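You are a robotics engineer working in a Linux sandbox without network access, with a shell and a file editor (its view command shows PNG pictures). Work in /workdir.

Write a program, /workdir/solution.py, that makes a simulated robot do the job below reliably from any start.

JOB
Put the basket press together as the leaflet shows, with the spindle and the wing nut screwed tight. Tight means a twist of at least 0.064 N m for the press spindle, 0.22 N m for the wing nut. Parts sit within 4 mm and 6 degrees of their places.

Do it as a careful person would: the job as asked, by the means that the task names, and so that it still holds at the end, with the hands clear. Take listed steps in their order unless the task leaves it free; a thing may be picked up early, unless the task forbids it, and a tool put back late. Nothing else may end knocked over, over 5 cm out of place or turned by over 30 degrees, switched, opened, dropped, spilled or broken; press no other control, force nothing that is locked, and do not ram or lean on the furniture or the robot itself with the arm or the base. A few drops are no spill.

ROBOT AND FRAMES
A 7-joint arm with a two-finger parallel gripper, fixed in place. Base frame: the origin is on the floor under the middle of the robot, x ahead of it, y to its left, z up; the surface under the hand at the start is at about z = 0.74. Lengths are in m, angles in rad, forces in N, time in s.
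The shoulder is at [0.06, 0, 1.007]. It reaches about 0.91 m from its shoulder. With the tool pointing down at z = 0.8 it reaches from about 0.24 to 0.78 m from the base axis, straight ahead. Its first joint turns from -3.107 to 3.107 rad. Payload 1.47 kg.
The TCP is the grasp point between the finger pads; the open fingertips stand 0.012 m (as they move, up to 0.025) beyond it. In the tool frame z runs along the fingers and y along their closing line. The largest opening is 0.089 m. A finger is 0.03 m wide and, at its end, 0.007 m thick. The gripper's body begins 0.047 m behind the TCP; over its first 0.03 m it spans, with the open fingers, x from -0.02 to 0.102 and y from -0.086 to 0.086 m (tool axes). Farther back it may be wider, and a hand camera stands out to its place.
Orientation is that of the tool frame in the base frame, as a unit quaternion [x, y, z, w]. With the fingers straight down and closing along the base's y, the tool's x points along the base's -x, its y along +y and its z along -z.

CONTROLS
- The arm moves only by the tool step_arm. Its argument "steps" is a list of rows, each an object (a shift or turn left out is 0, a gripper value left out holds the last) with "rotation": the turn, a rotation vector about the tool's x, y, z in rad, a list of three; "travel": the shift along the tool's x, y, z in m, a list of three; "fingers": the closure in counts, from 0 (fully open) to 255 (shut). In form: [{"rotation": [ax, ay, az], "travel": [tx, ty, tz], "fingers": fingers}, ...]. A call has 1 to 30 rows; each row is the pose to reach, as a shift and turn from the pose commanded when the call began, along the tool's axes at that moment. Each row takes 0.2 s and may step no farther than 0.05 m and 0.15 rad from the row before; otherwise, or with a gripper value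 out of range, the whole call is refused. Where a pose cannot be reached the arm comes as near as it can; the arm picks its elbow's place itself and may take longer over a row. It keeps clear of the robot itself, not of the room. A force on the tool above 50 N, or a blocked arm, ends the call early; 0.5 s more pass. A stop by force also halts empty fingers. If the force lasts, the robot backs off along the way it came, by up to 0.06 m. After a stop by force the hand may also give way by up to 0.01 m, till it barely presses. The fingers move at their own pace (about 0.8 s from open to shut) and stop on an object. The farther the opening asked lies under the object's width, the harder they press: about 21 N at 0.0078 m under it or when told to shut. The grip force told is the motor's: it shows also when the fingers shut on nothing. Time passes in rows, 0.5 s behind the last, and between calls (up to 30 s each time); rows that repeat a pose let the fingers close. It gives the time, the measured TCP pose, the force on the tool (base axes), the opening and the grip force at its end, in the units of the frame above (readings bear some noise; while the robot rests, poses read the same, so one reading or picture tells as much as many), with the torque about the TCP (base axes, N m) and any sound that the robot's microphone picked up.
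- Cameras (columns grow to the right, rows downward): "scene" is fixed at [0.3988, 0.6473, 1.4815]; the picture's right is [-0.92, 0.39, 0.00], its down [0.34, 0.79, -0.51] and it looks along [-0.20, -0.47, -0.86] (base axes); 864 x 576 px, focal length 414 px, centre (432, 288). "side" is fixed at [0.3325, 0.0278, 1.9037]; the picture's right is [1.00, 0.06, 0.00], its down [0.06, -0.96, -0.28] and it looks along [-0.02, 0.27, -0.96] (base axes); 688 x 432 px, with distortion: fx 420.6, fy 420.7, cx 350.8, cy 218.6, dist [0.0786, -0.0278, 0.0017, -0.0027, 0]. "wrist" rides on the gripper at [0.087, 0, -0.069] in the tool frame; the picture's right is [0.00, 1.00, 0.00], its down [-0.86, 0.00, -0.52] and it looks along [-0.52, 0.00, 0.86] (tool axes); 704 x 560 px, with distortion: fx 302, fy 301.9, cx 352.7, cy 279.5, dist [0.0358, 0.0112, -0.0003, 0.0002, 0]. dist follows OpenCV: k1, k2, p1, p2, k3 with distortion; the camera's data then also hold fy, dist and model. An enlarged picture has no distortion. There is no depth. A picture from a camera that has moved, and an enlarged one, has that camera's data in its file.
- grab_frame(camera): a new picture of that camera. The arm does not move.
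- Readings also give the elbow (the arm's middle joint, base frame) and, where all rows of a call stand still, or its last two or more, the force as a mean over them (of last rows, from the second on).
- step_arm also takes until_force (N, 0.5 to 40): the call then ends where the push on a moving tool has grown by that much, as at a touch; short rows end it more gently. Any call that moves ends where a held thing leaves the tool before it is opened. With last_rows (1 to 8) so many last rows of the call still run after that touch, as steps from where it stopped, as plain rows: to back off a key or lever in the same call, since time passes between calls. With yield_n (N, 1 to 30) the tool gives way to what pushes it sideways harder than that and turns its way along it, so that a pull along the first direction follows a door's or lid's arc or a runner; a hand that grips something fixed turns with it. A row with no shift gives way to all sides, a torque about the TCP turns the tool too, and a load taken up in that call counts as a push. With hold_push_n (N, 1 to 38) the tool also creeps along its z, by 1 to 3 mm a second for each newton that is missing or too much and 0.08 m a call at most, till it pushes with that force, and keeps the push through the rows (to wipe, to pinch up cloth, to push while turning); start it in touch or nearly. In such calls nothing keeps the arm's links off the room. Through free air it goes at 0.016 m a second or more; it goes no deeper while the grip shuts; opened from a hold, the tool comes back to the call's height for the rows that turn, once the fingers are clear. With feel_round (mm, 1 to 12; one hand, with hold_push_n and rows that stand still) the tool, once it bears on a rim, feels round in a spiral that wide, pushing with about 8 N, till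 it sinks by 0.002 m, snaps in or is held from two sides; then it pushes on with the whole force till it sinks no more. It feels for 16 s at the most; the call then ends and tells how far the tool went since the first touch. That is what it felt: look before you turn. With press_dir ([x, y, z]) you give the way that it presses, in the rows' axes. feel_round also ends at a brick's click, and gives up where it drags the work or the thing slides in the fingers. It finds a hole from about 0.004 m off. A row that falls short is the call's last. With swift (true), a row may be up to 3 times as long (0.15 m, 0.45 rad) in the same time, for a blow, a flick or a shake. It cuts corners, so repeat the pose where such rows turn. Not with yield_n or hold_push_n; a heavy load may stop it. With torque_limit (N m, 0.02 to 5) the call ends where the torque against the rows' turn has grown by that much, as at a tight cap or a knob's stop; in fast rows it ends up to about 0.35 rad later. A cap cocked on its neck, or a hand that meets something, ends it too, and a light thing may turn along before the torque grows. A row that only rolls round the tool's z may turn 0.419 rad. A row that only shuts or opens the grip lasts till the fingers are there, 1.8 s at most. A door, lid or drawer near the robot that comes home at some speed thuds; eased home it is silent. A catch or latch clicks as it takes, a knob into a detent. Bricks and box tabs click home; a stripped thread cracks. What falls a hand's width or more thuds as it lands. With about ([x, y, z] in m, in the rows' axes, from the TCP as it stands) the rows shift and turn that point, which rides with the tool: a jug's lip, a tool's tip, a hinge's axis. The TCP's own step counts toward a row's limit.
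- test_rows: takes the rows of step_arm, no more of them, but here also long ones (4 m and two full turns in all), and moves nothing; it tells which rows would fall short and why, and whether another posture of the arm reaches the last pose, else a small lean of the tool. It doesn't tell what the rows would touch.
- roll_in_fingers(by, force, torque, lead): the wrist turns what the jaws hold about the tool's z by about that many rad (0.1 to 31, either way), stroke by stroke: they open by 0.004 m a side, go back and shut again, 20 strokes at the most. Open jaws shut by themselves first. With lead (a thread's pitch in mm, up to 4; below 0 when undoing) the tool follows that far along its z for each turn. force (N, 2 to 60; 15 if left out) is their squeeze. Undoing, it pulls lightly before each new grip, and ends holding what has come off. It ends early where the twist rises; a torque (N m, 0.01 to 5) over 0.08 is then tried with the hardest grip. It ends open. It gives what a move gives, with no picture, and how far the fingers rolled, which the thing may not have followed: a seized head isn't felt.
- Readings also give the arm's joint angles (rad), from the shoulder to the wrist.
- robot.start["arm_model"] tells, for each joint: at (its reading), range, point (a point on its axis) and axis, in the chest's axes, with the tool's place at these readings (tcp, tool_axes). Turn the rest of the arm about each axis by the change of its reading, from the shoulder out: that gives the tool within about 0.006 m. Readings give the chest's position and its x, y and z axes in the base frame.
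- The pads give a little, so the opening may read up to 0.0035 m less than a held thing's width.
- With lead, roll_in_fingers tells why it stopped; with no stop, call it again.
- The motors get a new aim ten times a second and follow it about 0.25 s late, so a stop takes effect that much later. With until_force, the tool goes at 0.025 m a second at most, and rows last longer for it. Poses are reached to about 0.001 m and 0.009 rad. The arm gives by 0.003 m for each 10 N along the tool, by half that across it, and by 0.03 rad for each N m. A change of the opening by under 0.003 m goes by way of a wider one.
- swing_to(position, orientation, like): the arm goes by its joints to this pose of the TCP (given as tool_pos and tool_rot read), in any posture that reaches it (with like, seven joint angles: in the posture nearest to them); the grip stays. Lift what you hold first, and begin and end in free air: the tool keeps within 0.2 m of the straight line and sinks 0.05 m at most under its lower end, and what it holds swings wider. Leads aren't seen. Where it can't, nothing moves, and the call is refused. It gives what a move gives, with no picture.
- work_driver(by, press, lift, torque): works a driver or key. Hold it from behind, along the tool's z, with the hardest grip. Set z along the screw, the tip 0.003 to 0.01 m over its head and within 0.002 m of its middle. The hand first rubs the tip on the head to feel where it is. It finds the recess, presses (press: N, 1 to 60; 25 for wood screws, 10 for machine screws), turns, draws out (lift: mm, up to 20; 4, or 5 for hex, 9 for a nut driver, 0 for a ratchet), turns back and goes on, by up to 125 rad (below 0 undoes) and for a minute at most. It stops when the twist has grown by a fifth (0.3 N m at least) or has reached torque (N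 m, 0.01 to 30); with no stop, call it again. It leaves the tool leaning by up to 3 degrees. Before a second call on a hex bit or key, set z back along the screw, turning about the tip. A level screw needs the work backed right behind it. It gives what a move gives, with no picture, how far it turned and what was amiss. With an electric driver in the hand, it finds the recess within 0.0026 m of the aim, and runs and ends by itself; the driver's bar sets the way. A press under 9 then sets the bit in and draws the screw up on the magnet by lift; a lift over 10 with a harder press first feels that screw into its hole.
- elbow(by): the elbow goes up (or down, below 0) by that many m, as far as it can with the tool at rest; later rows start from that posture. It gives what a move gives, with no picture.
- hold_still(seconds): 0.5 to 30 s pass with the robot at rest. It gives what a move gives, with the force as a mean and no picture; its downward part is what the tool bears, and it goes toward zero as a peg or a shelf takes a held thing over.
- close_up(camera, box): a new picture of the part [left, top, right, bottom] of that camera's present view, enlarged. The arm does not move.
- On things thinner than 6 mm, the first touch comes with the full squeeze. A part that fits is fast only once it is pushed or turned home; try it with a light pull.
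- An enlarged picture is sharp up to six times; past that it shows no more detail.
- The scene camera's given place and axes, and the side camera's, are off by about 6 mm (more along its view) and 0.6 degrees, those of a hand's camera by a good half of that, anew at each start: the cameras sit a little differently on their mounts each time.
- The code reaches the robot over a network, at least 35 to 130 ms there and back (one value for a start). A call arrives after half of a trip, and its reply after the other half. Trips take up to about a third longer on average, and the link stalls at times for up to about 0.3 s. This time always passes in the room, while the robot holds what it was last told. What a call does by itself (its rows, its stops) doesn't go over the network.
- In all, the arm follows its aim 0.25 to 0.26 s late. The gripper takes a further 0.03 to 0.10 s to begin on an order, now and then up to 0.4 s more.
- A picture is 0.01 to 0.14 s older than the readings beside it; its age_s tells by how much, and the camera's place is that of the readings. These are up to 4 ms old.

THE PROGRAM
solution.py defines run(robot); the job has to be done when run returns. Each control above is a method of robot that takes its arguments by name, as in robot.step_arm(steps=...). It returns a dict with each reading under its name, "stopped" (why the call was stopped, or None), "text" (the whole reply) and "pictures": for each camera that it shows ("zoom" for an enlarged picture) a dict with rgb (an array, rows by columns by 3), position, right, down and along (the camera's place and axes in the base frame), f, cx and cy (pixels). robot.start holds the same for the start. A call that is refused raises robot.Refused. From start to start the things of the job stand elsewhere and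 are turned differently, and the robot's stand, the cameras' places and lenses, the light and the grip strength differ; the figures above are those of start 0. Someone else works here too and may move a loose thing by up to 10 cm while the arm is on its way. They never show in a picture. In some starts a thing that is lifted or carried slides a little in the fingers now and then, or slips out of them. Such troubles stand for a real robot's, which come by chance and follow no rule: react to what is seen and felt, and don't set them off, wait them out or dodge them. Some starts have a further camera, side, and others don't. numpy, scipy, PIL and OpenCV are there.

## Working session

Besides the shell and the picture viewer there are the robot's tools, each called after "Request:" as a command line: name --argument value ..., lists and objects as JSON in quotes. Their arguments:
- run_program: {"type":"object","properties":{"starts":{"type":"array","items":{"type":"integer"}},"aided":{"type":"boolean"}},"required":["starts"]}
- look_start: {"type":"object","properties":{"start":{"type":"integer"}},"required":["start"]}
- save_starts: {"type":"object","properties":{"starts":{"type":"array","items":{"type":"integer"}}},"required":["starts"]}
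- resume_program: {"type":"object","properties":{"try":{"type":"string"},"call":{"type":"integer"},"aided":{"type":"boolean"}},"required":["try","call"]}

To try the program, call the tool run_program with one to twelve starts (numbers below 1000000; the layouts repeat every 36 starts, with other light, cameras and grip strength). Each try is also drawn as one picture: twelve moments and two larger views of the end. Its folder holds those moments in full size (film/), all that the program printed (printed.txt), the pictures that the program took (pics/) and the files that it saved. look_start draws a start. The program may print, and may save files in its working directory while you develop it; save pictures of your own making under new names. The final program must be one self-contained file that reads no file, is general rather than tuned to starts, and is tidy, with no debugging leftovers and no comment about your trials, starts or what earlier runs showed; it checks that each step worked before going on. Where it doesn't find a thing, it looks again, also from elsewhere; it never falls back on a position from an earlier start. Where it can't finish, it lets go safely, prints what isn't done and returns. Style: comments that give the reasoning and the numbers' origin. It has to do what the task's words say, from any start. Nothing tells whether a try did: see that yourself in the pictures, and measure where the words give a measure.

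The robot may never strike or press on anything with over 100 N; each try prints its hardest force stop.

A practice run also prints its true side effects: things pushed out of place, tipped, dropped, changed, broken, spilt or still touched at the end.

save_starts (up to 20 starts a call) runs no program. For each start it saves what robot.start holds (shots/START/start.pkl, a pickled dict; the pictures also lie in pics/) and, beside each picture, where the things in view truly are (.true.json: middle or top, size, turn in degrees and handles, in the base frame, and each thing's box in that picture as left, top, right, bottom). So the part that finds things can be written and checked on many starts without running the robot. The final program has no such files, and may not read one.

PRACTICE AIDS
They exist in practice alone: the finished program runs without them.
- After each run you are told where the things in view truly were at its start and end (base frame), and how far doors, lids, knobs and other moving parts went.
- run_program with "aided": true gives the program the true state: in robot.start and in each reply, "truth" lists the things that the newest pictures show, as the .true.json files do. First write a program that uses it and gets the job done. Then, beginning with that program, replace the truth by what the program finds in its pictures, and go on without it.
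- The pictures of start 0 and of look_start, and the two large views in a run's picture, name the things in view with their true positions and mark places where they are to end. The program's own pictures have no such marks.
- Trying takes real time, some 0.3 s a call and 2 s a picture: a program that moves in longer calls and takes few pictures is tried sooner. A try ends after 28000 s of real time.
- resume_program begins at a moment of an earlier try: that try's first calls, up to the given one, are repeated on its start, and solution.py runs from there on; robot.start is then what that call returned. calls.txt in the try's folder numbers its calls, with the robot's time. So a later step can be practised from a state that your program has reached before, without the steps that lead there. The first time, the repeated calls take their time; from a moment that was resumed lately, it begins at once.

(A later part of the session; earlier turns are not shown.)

```bash
cd /workdir/dev/src; cat 10_geometry.py 20_parts.py
```

```text
import collections
import contextlib
import copy
import functools
import itertools

import cv2
import numpy as np
from scipy.ndimage import distance_transform_edt, gaussian_filter1d, map_coordinates
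from scipy.optimize import least_squares
from scipy.spatial.transform import Rotation

PI = np.pi
UP = np.array([0.0, 0.0, 1.0])


# ---------------------------------------------------------------------------
# Poses (4 x 4 matrices) and solids
# ---------------------------------------------------------------------------

def turn(axis, angle):
    """Rotation matrix about the x (0), y (1) or z (2) axis."""
    return Rotation.from_rotvec(np.eye(3)[axis] * angle).as_matrix()


def pose(p=(0, 0, 0), R=np.eye(3)):
    T = np.eye(4)
    T[:3, :3], T[:3, 3] = R, p
    return T


def upright(p, yaw=0.0):
    return pose(p, turn(2, yaw))


def spin(angle):
    return upright((0, 0, 0), angle)


def shifted(T, by):
    return pose(T[:3, 3] + by, T[:3, :3])


def at_height(T, z):
    return shifted(T, (z - T[2, 3]) * UP)


def inverse(T):
    return pose(-T[:3, :3].T @ T[:3, 3], T[:3, :3].T)


def apply(T, points):
    return np.asarray(points) @ T[:3, :3].T + T[:3, 3]


def rotvec(R):
    return Rotation.from_matrix(R[:3, :3]).as_rotvec()


def yaw_of(T):
    return np.arctan2(T[1, 0] - T[0, 1], T[0, 0] + T[1, 1])


def lean_of(T):
    return np.arccos(np.clip(T[2, 2], -1, 1))


def wrap(angle, period=2 * PI):
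    return (angle + period / 2) % period - period / 2


def level(angle):
    """Level unit vector with this heading."""
    return np.array([np.cos(angle), np.sin(angle), 0.0])


def length(v):
    return np.linalg.norm(v, axis=-1)


def apart(A, B):
    """Level distance between two poses."""
    return length(A[:2, 3] - B[:2, 3])


def close(A, B, shift, angle):
    """Whether two poses differ by less than this shift and this angle."""
    return length(A[:3, 3] - B[:3, 3]) < shift and length(rotvec(inverse(A) @ B)) < angle


def ramp(x, low, high):
    return np.clip((x - low) / (high - low), 0, 1)


CUBE = np.array(list(itertools.product((-1, 1), repeat=3)))
DRUM = np.array([level(k * PI / 8) + z * UP for k in range(16) for z in (-1, 1)])


class Solids:
    """A set of boxes and tubes, for clearances and for what hides what.

    Each has a pose, three half sizes and, for a tube, the radius of the middle of its wall (below 0
    for a box); the first half size of a tube is half its wall. skin holds points on the surfaces.
    """

    def __init__(self, poses=(), halves=(), radii=(), skin=()):
        self.poses, self.halves = np.reshape(poses, (-1, 4, 4)), np.reshape(halves, (-1, 3))
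        self.radii, self.skin = np.reshape(radii, -1), np.reshape(skin, (-1, 3))

    def __add__(self, other):
        return joined([self, other])

    def at(self, T):
        return Solids(T @ self.poses, self.halves, self.radii, apply(T, self.skin))

    def near(self, points, within):
        """Those solids that may come within this distance of the points."""
        centres = self.poses[:, :3, 3]
        sizes = self.halves + np.maximum(self.radii, 0)[:, None] * [1, 1, 0]
        reach = np.einsum('nij,nj->ni', abs(self.poses[:, :3, :3]), sizes) + within
        keep = ((centres + reach > points.min(0)) & (centres - reach < points.max(0))).all(1)
        return Solids(self.poses[keep], self.halves[keep], self.radii[keep])

    def distance(self, points):
        """Distance of each point from the nearest solid, below 0 inside one."""
        local = self.poses[:, :3, :3].transpose(0, 2, 1) @ (points.T - self.poses[:, :3, 3:])
        tubes = self.radii >= 0
        local[tubes, 0] = np.sqrt(local[tubes, 0] ** 2 + local[tubes, 1] ** 2) - self.radii[tubes, None]
        local[tubes, 1] = 0
        out = abs(local) - self.halves[..., None]
        return (np.sqrt((np.maximum(out, 0) ** 2).sum(1)) + np.minimum(out.max(1), 0)).min(0, initial=1)

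    def gap(self, other, most=0.03):
        """The least distance from another set, or most if it is more."""
        for one, points in ((self, other.skin), (other, self.skin)):
            if len(one.skin):
                points = points[((points > one.skin.min(0) - most) & (points < one.skin.max(0) + most)).all(1)]
                if len(points):
                    most = min(most, one.near(points, most).distance(points).min())
        return most

    def hide(self, points, eye):
        """Which of the points can't be seen from eye: each ray is walked in steps that skip no solid."""
        solids = self.near(np.vstack([points, eye]), 0)
        ways = length(eye - points)
        rays = (eye - points) / ways[:, None]
        gone = np.full(len(points), 0.002)
        hidden = np.zeros(len(points), bool)
        for _ in range(40):
            live = ~hidden & (gone < ways)
            gap = solids.distance(points[live] + gone[live, None] * rays[live])
            hidden[live] = gap < -0.0002
            gone[live] += np.maximum(gap, 0.0015)
        return hidden

    def corners(self):
        """For each solid, the points that span its hull."""
        for T, half, radius in zip(self.poses, self.halves, self.radii):
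            yield apply(T, CUBE * half if radius < 0 else DRUM * [radius + half[0], radius + half[0], half[2]])


def joined(sets):
    sets = [Solids(), *sets]
    return Solids(*(np.concatenate([getattr(one, name) for one in sets])
                    for name in ('poses', 'halves', 'radii', 'skin')))


def spaced(low, high, pitch=0.012):
    return np.linspace(low, high, int(np.ceil((high - low) / pitch)) + 1)


def spans(ranges):
    """Rows of a lower and an upper bound; a single number stands for minus and plus that."""
    return np.array([(-one, one) if np.isscalar(one) else sorted(one) for one in ranges])


def box(xs, ys, zs):
    bounds = spans([xs, ys, zs])
    grid = np.array(list(itertools.product(*(spaced(*pair) for pair in bounds))))
    return Solids(pose(bounds.mean(1)), np.ptp(bounds, axis=1) / 2, -1, grid[(grid[..., None] == bounds).any((1, 2))])


def tube(radius, bottom, top, bore=0.0):
    wall = (radius - bore) / 2 if bore else radius
    skin = [r * level(angle) + z * UP for r in spaced(bore, radius) for z in spaced(bottom, top)
            if r == radius or z in (bottom, top) for angle in np.linspace(0, 2 * PI, int(r * 600) + 6)]
    return Solids(pose((bottom + top) / 2 * UP), (wall, wall, (top - bottom) / 2), radius - wall, skin)


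# ---------------------------------------------------------------------------
# The kit. Sizes were measured in enlarged pictures; each part's origin is the middle of its
# underside, with z up as the leaflet shows it.
# ---------------------------------------------------------------------------

TABLE = 0.74                       # as the task gives it; the calibration corrects what is seen of it
FLOOR = 0.045                      # of the pan, above the table
SOCKET_RING, SOCKET_TOP = 0.062, 0.067
STAVE_SHOULDER, STAVE_TOP = 0.094, 0.110
RACK_FLOOR, RACK_TOP = 0.006, 0.028
RACK_HOLES = [(0.046 * (i - 2.5), y) for i in range(6) for y in (-0.032, 0.032)]
STAND_FLOOR, STAND_TOP = 0.004, 0.040
SPINDLE_LENGTH, TAPER, CHAMFER = 0.196, 0.006, 0.003      # it is tapered at its top, chamfered at its foot
BORE = 0.0088                      # radius of the holes that go over the spindle, under their chamfers
ROUNDED = 0.0007                   # by so much a rounded corner shifts the edge that one sees
PITCH = 0.003                      # of the spindle's thread
SPINDLE_LOOSE, SPINDLE_HOME = 0.0403, 0.0293       # the height of its foot in the pan, set in and screwed down
NUT_LOOSE = 0.2103                 # the height of the wing nut where the thread begins
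SURE = 0.5                         # a part's edges find a support of 0.6 to 0.9 where it is, up to 0.45 in clutter


def circle(radius, z, ridge=False):
    """Samples of an edge: a row for each, with its place, its direction and whether it is a bright line."""
    angles = np.linspace(0, 2 * PI, int(np.clip(radius * 1500, 20, 100)), endpoint=False)
    c, s, one = np.cos(angles), np.sin(angles), np.ones_like(angles)
    return np.c_[radius * c, radius * s, z * one, -s, c, 0 * one, ridge * one]


def line(*corners, pitch=0.004, ridge=False):
    """Samples of the straight edges from corner to corner."""
    rows = []
    for a, b in zip(np.array(corners[:-1], float), np.array(corners[1:], float)):
        count = max(2, int(length(b - a) / pitch))
        for share in np.arange(1, count + 1) / (count + 1):
            rows.append(np.r_[a + share * (b - a), (b - a) / length(b - a), ridge])
    return np.array(rows)


def frame(x, y, z, **how):
    return line((-x, -y, z), (x, -y, z), (x, y, z), (-x, y, z), (-x, -y, z), **how)


def posts(x, y, bottom, top, **how):
    return np.vstack([line((i, j, bottom), (i, j, top), **how) for i in (-x, x) for j in (-y, y)])


def moved(edges, T):
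    return np.c_[apply(T, edges[:, :3]), edges[:, 3:6] @ T[:3, :3].T, edges[:, 6]]


def both_ways(edges):
    return np.vstack([edges, moved(edges, spin(PI))])


class Shape:
    """A part's solids and edges, and how to spot it: by its colour at the height of its main face.

    flanks are round walls (radius and height of the lower rim, then of the upper), whose outline depends
    on the view; period is the turn after which the part looks the same (0: it is round); blur is what it
    takes to make its outline smooth; sure is the support above which it is taken to be there.
    """

    def __init__(self, solids, edges, colour, face, flanks=(), period=0.0, blur=0.0005, sure=SURE):
        self.solids, self.edges, self.flanks, self.period = solids, np.vstack(edges), flanks, period
        self.colour, self.face, self.blur, self.sure = colour, face, blur, sure
        self.radius, self.height = length(solids.skin[:, :2]).max(), solids.skin[:, 2].max()
        self.outline = Solids(solids.poses, solids.halves + UP, solids.radii)      # as it is seen from above, at z = 0
        self.standing, self.rest = self, np.eye(4)

    def edges_from(self, eye):
        edges = [self.edges]
        for lower, bottom, upper, top in self.flanks:
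            at_eye = lower + (upper - lower) * (eye[2] - bottom) / (top - bottom)
            if abs(at_eye) < length(eye[:2]):
                for angle in np.arctan2(eye[1], eye[0]) + np.arccos(at_eye / length(eye[:2])) * np.array([1, -1]):
                    edges.append(line(lower * level(angle) + bottom * UP, upper * level(angle) + top * UP,
                                      pitch=0.004 if lower == upper else 0.001))
        return np.vstack(edges)


class Fallen(Shape):
    """A long part that lies along x with its foot ahead, turned by roll about its length.

    rest is the frame of the standing part in this one.
    """

    def __init__(self, standing, roll, width, height, colour, **more):
        rest = pose((standing.height / 2, 0, height / 2), turn(1, -PI / 2) @ turn(2, roll))
        super().__init__(standing.solids.at(rest), [moved(standing.edges, rest)], colour, height, period=PI, **more)
        self.outline = self.solids.at(pose(-height / 2 * UP))
        self.standing, self.rest, self.width = standing, rest, width

    def edges_from(self, eye):
        return moved(self.standing.edges_from(apply(inverse(self.rest), eye)), self.rest)


def socket_pose(k):
    """Of a stave in socket k, in the pan's frame, whose x points along the spout."""
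    return spin(k * PI / 6) @ upright((SOCKET_RING, 0, FLOOR), PI / 2)


def ring_shape(radius, height, colour):
    return Shape(tube(radius, 0, height),
                 [circle(radius, height - ROUNDED), circle(radius, ROUNDED), circle(BORE, height - 0.0018)],
                 colour, height, [(radius, 0, radius, height)])


PAN = Shape(
    tube(0.098, 0, FLOOR - 0.002) + tube(0.1, 0.04, 0.059, bore=0.0958) + box((0.1, 0.124), 0.012, (0, 0.056))
    + tube(0.0708, 0.04, SOCKET_TOP - 0.001, bore=0.0535)
    + joined(box((0.085, 0.106), 0.012, (0, 0.02)).at(spin(foot)) for foot in (PI / 3, PI, -PI / 3)),
    [circle(0.1, 0.059), circle(0.0958, 0.059), circle(0.0083, FLOOR - 0.001)]
    + [moved(frame(0.0132, 0.0082, SOCKET_TOP - FLOOR, pitch=0.006, ridge=True), socket_pose(k)) for k in range(12)],
    'red', 0.055, period=2 * PI)
DISC = Shape(
    tube(0.0505, 0, 0.003) + tube(0.014, 0, 0.024),
    [circle(0.0505, 0), circle(0.0505, 0.003), circle(0.014, 0.024 - ROUNDED), circle(BORE, 0.022)],
    'bright', 0.003, [(0.014, 0.003, 0.014, 0.024)])
FOLLOWER = Shape(
    tube(0.054, 0, 0.016) + tube(0.021, 0, 0.074),
    [circle(0.054, 0.016), circle(0.054, ROUNDED), circle(0.021, 0.074 - ROUNDED), circle(BORE, 0.072)],
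    'wood', 0.016, [(0.021, 0.016, 0.021, 0.074)])
BLOCK = ring_shape(0.026, 0.022, 'brown')
WASHER = ring_shape(0.0188, 0.012, 'yellow')
HOOP = Shape(
    tube(0.069, 0, 0.015, bore=0.066) + box((0.069, 0.098), 0.007, (0.002, 0.013))
    + box((-0.098, -0.069), 0.007, (0.002, 0.013)),
    [circle(radius, z) for radius in (0.066, 0.069) for z in (0, 0.015)]
    + [both_ways(line((0.07, -0.007, z), (0.098, -0.007, z), (0.098, 0.007, z), (0.07, 0.007, z), pitch=0.003))
       for z in (0.002, 0.013)],
    'dark', 0.008, period=PI)
WING = [(0.015, 0.024), (0.032, 0.04), (0.044, 0.04), (0.044, 0.028)]       # a wing's back, from the hub outward
NUT = Shape(
    tube(0.015, 0, 0.026) + box(0.03, 0.004, (0.008, 0.024)) + box((0.032, 0.044), 0.004, (0.026, 0.04))
    + box((-0.044, -0.032), 0.004, (0.026, 0.04)),
    [circle(0.015, 0.026 - ROUNDED), circle(0.0084, 0.026), circle(0.015, ROUNDED)]
    + [both_ways(line(*[(x, y, z) for x, z in WING], pitch=0.003)) for y in (-0.004, 0.004)]
    + [both_ways(line((0.044, -0.004, 0.04), (0.044, 0.004, 0.04), pitch=0.002))],
    'red', 0.028, [(0.015, 0, 0.015, 0.026)], period=PI)
STAVE = Shape(      # the foot is chamfered for 3 mm, the tenon for its last 6 mm
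    box(0.011, 0.006, (0.003, STAVE_SHOULDER)) + box(0.011, 0.0025, (STAVE_SHOULDER, 0.104))
    + box(0.009, 0.001, (0, STAVE_TOP)),
    [posts(0.011, 0.006, 0.003, STAVE_SHOULDER, pitch=0.006), frame(0.011, 0.006, 0.003, pitch=0.002),
     frame(0.011, 0.006, STAVE_SHOULDER, pitch=0.003), frame(0.009, 0.001, STAVE_TOP, pitch=0.004)]
    + [line((0.011 * i, 0.0025 * j, STAVE_SHOULDER), (0.011 * i, 0.0025 * j, 0.104), (0.009 * i, 0.001 * j, STAVE_TOP),
            pitch=0.002) for i in (-1, 1) for j in (-1, 1)],
    'brown', STAVE_SHOULDER, period=PI)
RACK = Shape(
    box(0.143, 0.055, (0, RACK_TOP)),
    [frame(0.143, 0.055, z, pitch=0.008) for z in (0, RACK_TOP)]
    + [moved(frame(0.012, 0.007, RACK_TOP, pitch=0.006), pose((*hole, 0))) for hole in RACK_HOLES],
    'wood', RACK_TOP, period=PI)
STAND = Shape(
    box(0.04, 0.04, (0, STAND_TOP)),
    [frame(0.04, 0.04, 0), frame(0.04, 0.04, STAND_TOP), posts(0.04, 0.04, 0, STAND_TOP)],
    'wood', STAND_TOP, period=PI / 2)
SPINDLE = Shape(
    tube(0.0079, CHAMFER, SPINDLE_LENGTH - TAPER) + tube(0.0045, 0, SPINDLE_LENGTH),
    [circle(0.0049, SPINDLE_LENGTH), circle(0.0049, 0), circle(0.0079, CHAMFER)], 'bright', SPINDLE_LENGTH,
    [(0.0079, CHAMFER, 0.0079, SPINDLE_LENGTH - TAPER), (0.0079, SPINDLE_LENGTH - TAPER, 0.0049, SPINDLE_LENGTH)])
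# Grey on grey, the outline of the spindle is faint when it lies on the table.
FALLEN_SPINDLE = Fallen(SPINDLE, 0, 0.016, 0.016, 'rough', blur=2 / 3 * PITCH, sure=0.85 * SURE)
FALLEN = [Fallen(STAVE, PI / 2, 0.022, 0.012, 'brown'), Fallen(STAVE, 0, 0.012, 0.022, 'brown'), FALLEN_SPINDLE]


def spindle_end(taper):
    """The outline of the last 9 mm of the fallen spindle, with the end's face at the origin and facing x."""
    side = [(0, 0.0049, 0), *((-back, radius, 0) for back, radius
                              in zip(np.arange(taper, 0.0091, PITCH / 2), itertools.cycle((0.0079, 0.0067))))]
    return line(*(np.array(side[::-1]) * [1, -1, 1]), *side, pitch=0.0005)


# ---------------------------------------------------------------------------
# The hand and the arm
# ---------------------------------------------------------------------------

SHOULDER = np.array([0.06, 0.0, 1.007])
OPEN = 0.089
PINCH = 0.003      # the pads press hardest so far behind the fingertips: about this point a held part swings
FLIP = np.diag([1.0, -1.0, -1.0])
# The wrist camera in the tool frame, as the task gives it: its axes are right, down and along.
MOUNT = pose((0.0867, 0, -0.0693), np.array([[0, 1, 0], [-0.8556, 0, -0.5176], [-0.5176, 0, 0.8556]]).T)
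PICTURE, FOCUS = (704, 560), 302
# From arm_model: the wrist's centre lies so far behind the TCP and so far aside; the two links' lengths.
WRIST_BACK, WRIST_ASIDE, UPPER_ARM, FOREARM = 0.247, 0.076, 0.298, 0.351


def fingertip(width):
    """How far the fingertips stand beyond the TCP: they ride on links of 55 mm (12 mm open, 25 mm shut)."""
    return np.sqrt(0.055 ** 2 - (0.0355 - (OPEN - width) / 2) ** 2) - 0.030


# A finger from its tip on back, in stretches: half its breadth, its thickness, and where the stretch begins and ends.
PADS = ((0.015, 0.007, 0, 0.02), (0.015, 0.013, 0.02, 0.038))
LINKS = ((0.018, 0.034, 0.038, 0.07),)                     # with room to spare
LINKS_AS_SEEN = ((0.015, 0.013, 0.038, 0.048), (0.014, 0.018, 0.048, 0.054), (0.014, 0.026, 0.054, 0.06),
                 (0.014, 0.042, 0.06, 0.075))


@functools.lru_cache(None)
def finger_solids(width, links=LINKS):
    """Both fingers in the tool frame."""
    tip = fingertip(width)
    return joined(box(half, (side * width / 2, side * (width / 2 + thick)), (tip - front, tip - back))
                  for side in (-1, 1) for half, thick, front, back in PADS + links)


PALM_AS_SEEN = box((-0.02, 0.021), 0.06, (-0.044, -0.09))
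# The palm, the camera with its bracket, the gripper's body with the housing on its back, and the wrist.
HAND = (box((-0.02, 0.04), 0.06, (-0.047, -0.09)) + box((0.04, 0.108), 0.05, (-0.047, -0.105))
        + box((-0.065, 0.045), 0.055, (-0.09, -0.15)) + tube(0.05, -0.29, -0.15))


def hand_pose(p, yaw, tilt=0.0):
    """Fingers down, the camera on the side that yaw points to; a tilt swings the fingertips that way."""
    return pose(p, turn(2, yaw) @ FLIP @ turn(1, tilt))


def polar(p):
    """Distance and heading of a point from the arm's first axis."""
    return length(p[:2] - SHOULDER[:2]), np.arctan2(p[1] - SHOULDER[1], p[0] - SHOULDER[0])


def cartesian(distance, heading, z):
    return SHOULDER * [1, 1, 0] + distance * level(heading) + z * UP


def wrist_of(T):
    behind = T[:3, 3] - WRIST_BACK * T[:3, 2]
    out = behind - SHOULDER
    out -= (out @ T[:3, 2]) * T[:3, 2]
    return behind - WRIST_ASIDE * out / length(out)


def slack(T):
    """How much farther the arm could stretch at this pose."""
    return UPPER_ARM + FOREARM - length(wrist_of(T) - SHOULDER)


def forearm_line(T):
    """Points along the forearm, with the elbow up."""
    wrist = wrist_of(T)
    span = min(length(wrist - SHOULDER), UPPER_ARM + FOREARM - 1e-6)
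    along = (wrist - SHOULDER) / length(wrist - SHOULDER)
    across = UP - along[2] * along
    ahead = (span ** 2 + UPPER_ARM ** 2 - FOREARM ** 2) / (2 * span)
    elbow = SHOULDER + ahead * along + np.sqrt(max(0, UPPER_ARM ** 2 - ahead ** 2)) * across / length(across)
    return np.linspace(wrist, elbow, 12)


def roll_of(T):
    """How far the hand is turned against the arm, anticlockwise from above; 0 with the camera outward."""
    return wrap(yaw_of(T[:3, :3] @ FLIP) - polar(T[:3, 3])[1])


def to_joint_like(T):
    """A pose as distance, heading, height, roll and lean: straight lines in these suit the arm."""
    (distance, heading), roll = polar(T[:3, 3]), roll_of(T)
    return np.r_[distance, heading, T[2, 3], roll, rotvec(turn(2, -heading - roll) @ T[:3, :3] @ FLIP)]


def from_joint_like(c):
    return pose(cartesian(*c[:3]), turn(2, c[1] + c[3]) @ Rotation.from_rotvec(c[4:]).as_matrix() @ FLIP)
```

```bash
cd /workdir/dev/src; cat 30_vision.py
```

```text
# ---------------------------------------------------------------------------
# Seeing: colours say roughly where a part is, its edges say exactly
# ---------------------------------------------------------------------------

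FAINT = 0.012      # the weakest edge that counts, in log brightness a pixel: some three times the grain


class View:
    """A picture of the wrist camera. error (shift, turn) is how the camera really sits on its mount."""

    def __init__(self, picture, width, error):
        axes = np.array([picture['right'], picture['down'], picture['along']]).T
        self.told = pose(picture['position'], Rotation.from_matrix(axes).as_matrix())
        self.tool = self.told @ inverse(MOUNT)
        self.pinch = apply(self.tool, (fingertip(width) - PINCH) * UP)
        self.f = picture['f']
        self.centre = np.array([picture['cx'], picture['cy']]) - 0.5
        self.size = np.array(picture['rgb'].shape[1::-1])
        self.hand = (finger_solids(round(width, 3), LINKS_AS_SEEN) + PALM_AS_SEEN).at(self.tool)
        # Logarithms make the light's strength and cast mere offsets; the 10 calms the grain in dark places.
        self.rgb = cv2.GaussianBlur(picture['rgb'].astype('f4'), (0, 0), 0.8) + 10
        red, green, blue = np.log(self.rgb).transpose(2, 0, 1)
        self.image = np.dstack([(red + green + blue) / 3, red - green, green - blue])
        self.slopes, self.colours = {}, None
        self.correct(error)

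    def correct(self, error):
        self.camera = self.told @ pose(error[:3], Rotation.from_rotvec(error[3:]).as_matrix())
        self.eye = self.camera[:3, 3]

    def pixels(self, points):
        local = (points - self.eye) @ self.camera[:3, :3]
        return local[..., :2] / np.maximum(local[..., 2:], 1e-3) * self.f + self.centre

    def shows(self, pixels):
        return ((pixels > 3) & (pixels < self.size - 4)).all(-1)

    def scale(self, point):
        """Pixels to the metre at this point."""
        return self.f / max(0.03, (point - self.eye) @ self.camera[:3, 2])

    def normals(self, edges):
        along = self.pixels(edges[..., :3] + 1e-4 * edges[..., 3:6]) - self.pixels(edges[..., :3])
        return along[..., ::-1] * [-1, 1] / (length(along)[..., None] + 1e-12)

    def octave(self, point, blur):
        """The octave of blur that comes nearest to so many metres at this point."""
        return int(np.clip(np.round(np.log2(blur * self.scale(point))), 0, 3))

    def slope(self, octave):
        """The structure tensor (xx, xy, yy) of the picture, blurred by 2 ** octave pixels."""
        if octave not in self.slopes:
            image = cv2.GaussianBlur(self.image, (0, 0), 2.0 ** octave)
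            down, right = np.gradient(image * 2.0 ** octave, axis=(0, 1))
            tensor = np.dstack([(right * right).sum(2), (right * down).sum(2), (down * down).sum(2)])
            self.slopes[octave] = cv2.GaussianBlur(tensor, (0, 0), 0.7 * 2.0 ** octave)
        return self.slopes[octave]

    def mask(self, solids, grown):
        """The pixels that these solids cover, and so many more all round."""
        mask = np.zeros(self.size[::-1], 'u1')
        for corners in solids.corners():
            if ((corners - self.eye) @ self.camera[:3, 2]).min() > 0:
                cv2.fillConvexPoly(mask, cv2.convexHull(np.clip(self.pixels(corners), -1e4, 1e4).astype('i4')), 1)
        return cv2.dilate(mask, np.ones((2 * grown + 1,) * 2)) > 0


def sample(image, pixels):
    """The image at these pixels (an array with one or two leading axes), 0 outside."""
    grid = np.atleast_3d(pixels.astype('f4').T).T if pixels.ndim < 3 else pixels.astype('f4')
    values = cv2.remap(image, np.ascontiguousarray(grid), None, cv2.INTER_LINEAR)
    return values.reshape(pixels.shape[:-1] + image.shape[2:])


def seen_edges(shape, T, view, others):
    """The part's edges (in its own frame) that the view shows when it stands at T."""
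    edges = shape.edges_from(apply(inverse(T), view.eye))
    edges = edges[view.shows(view.pixels(apply(T, edges[:, :3])))]
    if not len(edges):
        return edges
    return edges[~(shape.solids.at(T) + others + view.hand).hide(apply(T, edges[:, :3]), view.eye)]


def edges_in(views, shape, T, others):
    """Pairs of a view and the edges that it shows, for the views that show any."""
    seen = [(view, seen_edges(shape, T, view, others)) for view in views]
    return [(view, edges) for view, edges in seen if len(edges)]


def find_edges(view, edges, within):
    """For each edge sample, the offset (pixels, along its normal) and strength of the picture's edge there."""
    pixels, normals = view.pixels(edges[:, :3]), view.normals(edges)
    steps = np.arange(-within - 3, within + 3.01, 0.5)
    across = pixels[:, None] + steps[:, None] * normals[:, None]
    along = normals[:, None, ::-1] * [-1, 1]
    # Plain values here: on logarithms a blurred edge would seem shifted to its dark side.
    profile = sum(sample(view.rgb, across + k * along) for k in (-1.5, 0, 1.5))
    profile /= profile.mean(1, keepdims=True) + 1e-6
    light = profile.mean(2)
    strength = length(np.gradient(np.dstack([light, 1.5 * np.diff(profile)]), 0.5, axis=1))
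    ridge = gaussian_filter1d(light, 1.5, axis=1) - gaussian_filter1d(light, 4, axis=1)
    strength = np.where(edges[:, 6:] > 0, np.maximum(ridge, 0), strength)
    left, middle, right = strength[:, :-2], strength[:, 1:-1], strength[:, 2:]
    steps = steps[1:-1]
    peaks = (middle >= left) & (middle >= right) & (abs(steps) <= within)
    best = (np.sqrt(middle) * peaks * np.exp(-0.5 * (steps / within) ** 2)).argmax(1)[:, None]
    a, b, c, peak = (np.take_along_axis(x, best, 1)[:, 0] for x in (left, middle, right, peaks))
    offset = steps[best[:, 0]] + 0.5 * np.clip(0.5 * (a - c) / (a - 2 * b + c - 1e-9), -1, 1)
    return pixels + offset[:, None] * normals, normals, b * peak * view.shows(pixels)


def nudged(T, step, frame):
    """T shifted and turned by step: six numbers, along and about the axes of frame."""
    return frame @ pose(step[:3], Rotation.from_rotvec(step[3:6]).as_matrix()) @ inverse(frame) @ T


def agreement(view, edges, shifts, octave):
    """For each shift and edge sample, how well the picture has an edge of that direction there (-1 to 1).

    It saturates, so a faint edge counts nearly as a strong one, and grain or clutter gives 0 on average.
    """
    xx, xy, yy = sample(view.slope(octave), view.pixels(edges[None, :, :3] + shifts[:, None])).transpose(2, 0, 1)
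    x, y = view.normals(edges).T
    return (2 * (x * x * xx + 2 * x * y * xy + y * y * yy) - xx - yy) / (xx + yy + (2 * FAINT) ** 2)


def search(shape, T, views, others, ranges, frame=None, step=0.002):
    """Try all poses on a grid within six ranges of T; the one whose edges lie best on the pictures'."""
    frame = pose(T[:3, 3]) if frame is None else frame
    extent = apply(inverse(frame) @ T, shape.edges[:, :3])
    levers = [1, 1, 1] + [length(np.cross(axis, extent)).max() for axis in np.eye(3)]
    grids = [np.linspace(low, high, 2 * int(np.ceil((high - low) / 2 * lever / step)) + 1)
             for (low, high), lever in zip(spans(ranges), levers)]
    shifts = np.array(list(itertools.product(*grids[:3]))) @ frame[:3, :3].T
    seen = [(view, edges[::1 + len(edges) // 400]) for view, edges in edges_in(views, shape, T, others)]
    best, best_score = T, 0
    for turns in itertools.product(*grids[3:]):
        turned, score = nudged(T, np.r_[0, 0, 0, turns], frame), np.zeros(len(shifts))
        for view, edges in seen:
            score += agreement(view, moved(edges, turned), shifts, view.octave(T[:3, 3], 0.6 * step)).sum(1)
        if score.max() > best_score:
            best, best_score = shifted(turned, shifts[score.argmax()]), score.max()
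    return best


def support_of(shape, T, seen):
    """How well the pictures bear out the edges seen of a part at T: 0 for none, 1 for all of them."""
    scores = [agreement(view, moved(edges, T), np.zeros((1, 3)), view.octave(T[:3, 3], shape.blur))[0]
              for view, edges in seen]
    return sum(score.sum() for score in scores) / max(25, sum(map(len, scores)))


def refine(shape, T, views, others, free, frame=None, within=0.003, error=None):
    """Fit the part's edges to the pictures. free says how far each of the pose's six numbers may well be off.

    Returns the pose and its support. With error (changed in place), the camera's seat on its mount is fitted too.
    """
    frame = pose(T[:3, 3]) if frame is None else frame
    spreads = np.r_[free, [0.005] * 3 + [0.01] * 3] if error is not None else np.array(free, float)
    used = np.flatnonzero(spreads)
    total = np.zeros(len(spreads))

    def misses(step, found):
        if error is not None:
            for view in views:
                view.correct(error + step[6:])
        moved_to = nudged(T, step, frame)
        return np.concatenate([((view.pixels(apply(moved_to, edges[:, :3])) - pixels) * normals).sum(1)
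                               for (view, edges), (pixels, normals, _) in zip(seen, found)])

    for share in (1, 0.7, 0.5, 0.35, 0.25, 0.2, 0.2):
        if share in (1, 0.5):
            seen = edges_in(views, shape, T, others)
        if not seen:
            return T, 0.0
        widths = [max(1.5, share * within * view.scale(T[:3, 3])) for view, _ in seen]
        found = [find_edges(view, moved(edges, T), width) for (view, edges), width in zip(seen, widths)]
        strong = np.concatenate([strength > FAINT for _, _, strength in found])
        width = np.concatenate([np.full(len(edges), w) for (_, edges), w in zip(seen, widths)])
        miss = misses(0 * total, found)
        slopes = np.array([(misses(1e-6 * np.eye(len(total))[i], found) - miss) / 1e-6 for i in used]).T
        prior = np.diag(4 / spreads[used] ** 2)      # neighbouring samples err alike, so each counts for less
        step = np.zeros(len(total))
        for _ in range(5):
            weights = strong / (1 + ((miss + slopes @ step[used]) / (0.35 * width)) ** 2)
            step[used] = -np.linalg.solve(slopes.T @ (slopes * weights[:, None]) + prior,
                                          slopes.T @ (weights * miss) + prior @ total[used])
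        T, total = nudged(T, step, frame), total + step
        if error is not None:
            error += step[6:]
    return T, support_of(shape, T, seen)


def likeliest(fits, gain):
    """Of these fits, the likeliest first, a later one is believed only if its support is better by gain."""
    return fits[np.argmax([support - k * gain for k, (_, support) in enumerate(fits)])]


def colours_of(view, table):
    """How much each pixel looks like each of the kit's colours, from its tint against the table's.

    In log(R/G), log(G/B) from the table's: red paint (0.5 and up, 0.1), brass (0.2, 0.5 and up), oak
    (0.35, 0.4), pale wood (0.19, 0.2), floor and leaflet (0.12, 0.12 at most), steel (0, 0).
    """
    if view.colours is None:
        light, a, b = (view.image - np.r_[0, table].astype('f4')).transpose(2, 0, 1)
        hand = view.mask(view.hand, 4)
        tint = np.maximum(abs(a), abs(b))
        grey = ((tint < 0.04) & ~hand).astype('f4')
        grey *= abs(light - np.median(light[grey > 0] if grey.any() else light)) < 0.3
        span = (view.size // 8 | 1).tolist()
        lighter = light - cv2.blur(light * grey, span) / (cv2.blur(grey, span) + 1e-6)
        red, yellow = ramp(a - b, 0.18, 0.3), ramp(b - a, 0.14, 0.26)
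        warm = np.minimum(a, b) * (1 - red) * (1 - yellow)
        # A thread's shading runs both along and across it; a seam's or an edge's only across.
        xx, xy, yy = cv2.GaussianBlur(view.slope(0), (0, 0), 1.5).transpose(2, 0, 1)
        crossed = np.sqrt(np.maximum(xx + yy - np.hypot(xx - yy, 2 * xy), 0) / 2)
        view.colours = dict(
            seen=~hand, red=red, yellow=yellow, wood=ramp(warm, 0.115, 0.15), brown=ramp(warm, 0.21, 0.27),
            bright=ramp(lighter, 0.06, 0.16) * ramp(-tint, -0.13, -0.09),
            dark=ramp(-lighter, 0.1, 0.4) * ramp(-tint, -0.13, -0.09),
            rough=ramp(crossed, 0.4 * FAINT, 0.9 * FAINT) * ramp(-tint, -0.13, -0.09),
            bare=ramp(-tint, -0.06, -0.04) * (abs(lighter) < 0.25))
        view.colours = {name: (values * ~hand).astype('f4') for name, values in view.colours.items()}
    return view.colours


CELL = 0.003       # of the maps of the table
MAP_X, MAP_Y = np.arange(-0.3, 1.15, CELL), np.arange(-1.0, 1.1, CELL)     # all that the arm could reach in front


def map_of(views, table, colour, z, hiding):
    """The mean of a colour over the views, on the level plane at z, where the hiding solids don't cover it."""
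    points = np.dstack(np.meshgrid(MAP_X, MAP_Y, [z], indexing='ij')).reshape(len(MAP_X), len(MAP_Y), 3)
    total, count = 0, 0
    for view in views:
        colours = colours_of(view, table)
        seen = colours['seen'] * ~view.mask(hiding, 3)
        values = sample(np.dstack([colours[colour] * seen, seen]), view.pixels(points))
        total, count = total + values[..., 0], count + values[..., 1]
    return total / np.maximum(count, 0.5)


def candidates(shape, views, table, hiding, likely, z=TABLE, count=4):
    """Poses at height z at which the part's colour fills its outline and stops there: (score, pose), the best first.

    likely weighs the map's cells.
    """
    colour = map_of(views, table, shape.colour, z + shape.face, hiding)
    steps = np.arange(-int(shape.radius / CELL) - 8, int(shape.radius / CELL) + 9) * CELL
    cells = np.array(list(itertools.product(steps, steps, [0])))
    yaws = np.arange(0, shape.period, max(0.1, 0.008 / shape.radius)) if 0 < shape.period <= PI else [0.0]
    scores = []
    for yaw in yaws:
        gap = shape.outline.at(spin(yaw)).distance(cells).reshape(len(steps), -1)
        inside, around = gap < 0.001, (gap > 0.007) & (gap < 0.02)
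        scores.append(cv2.filter2D(colour, -1, inside / inside.sum() - around / around.sum()))
    score, turned = np.max(scores, 0) * likely, np.argmax(scores, 0)
    found = []
    while len(found) < count and score.max() > 0.2:
        i, j = np.unravel_index(score.argmax(), score.shape)
        found.append((score[i, j], upright((MAP_X[i], MAP_Y[j], z), yaws[turned[i, j]])))
        score[np.hypot(MAP_X[:, None] - MAP_X[i], MAP_Y - MAP_Y[j]) < min(shape.radius + 0.01, 0.07)] = 0
    return found
```

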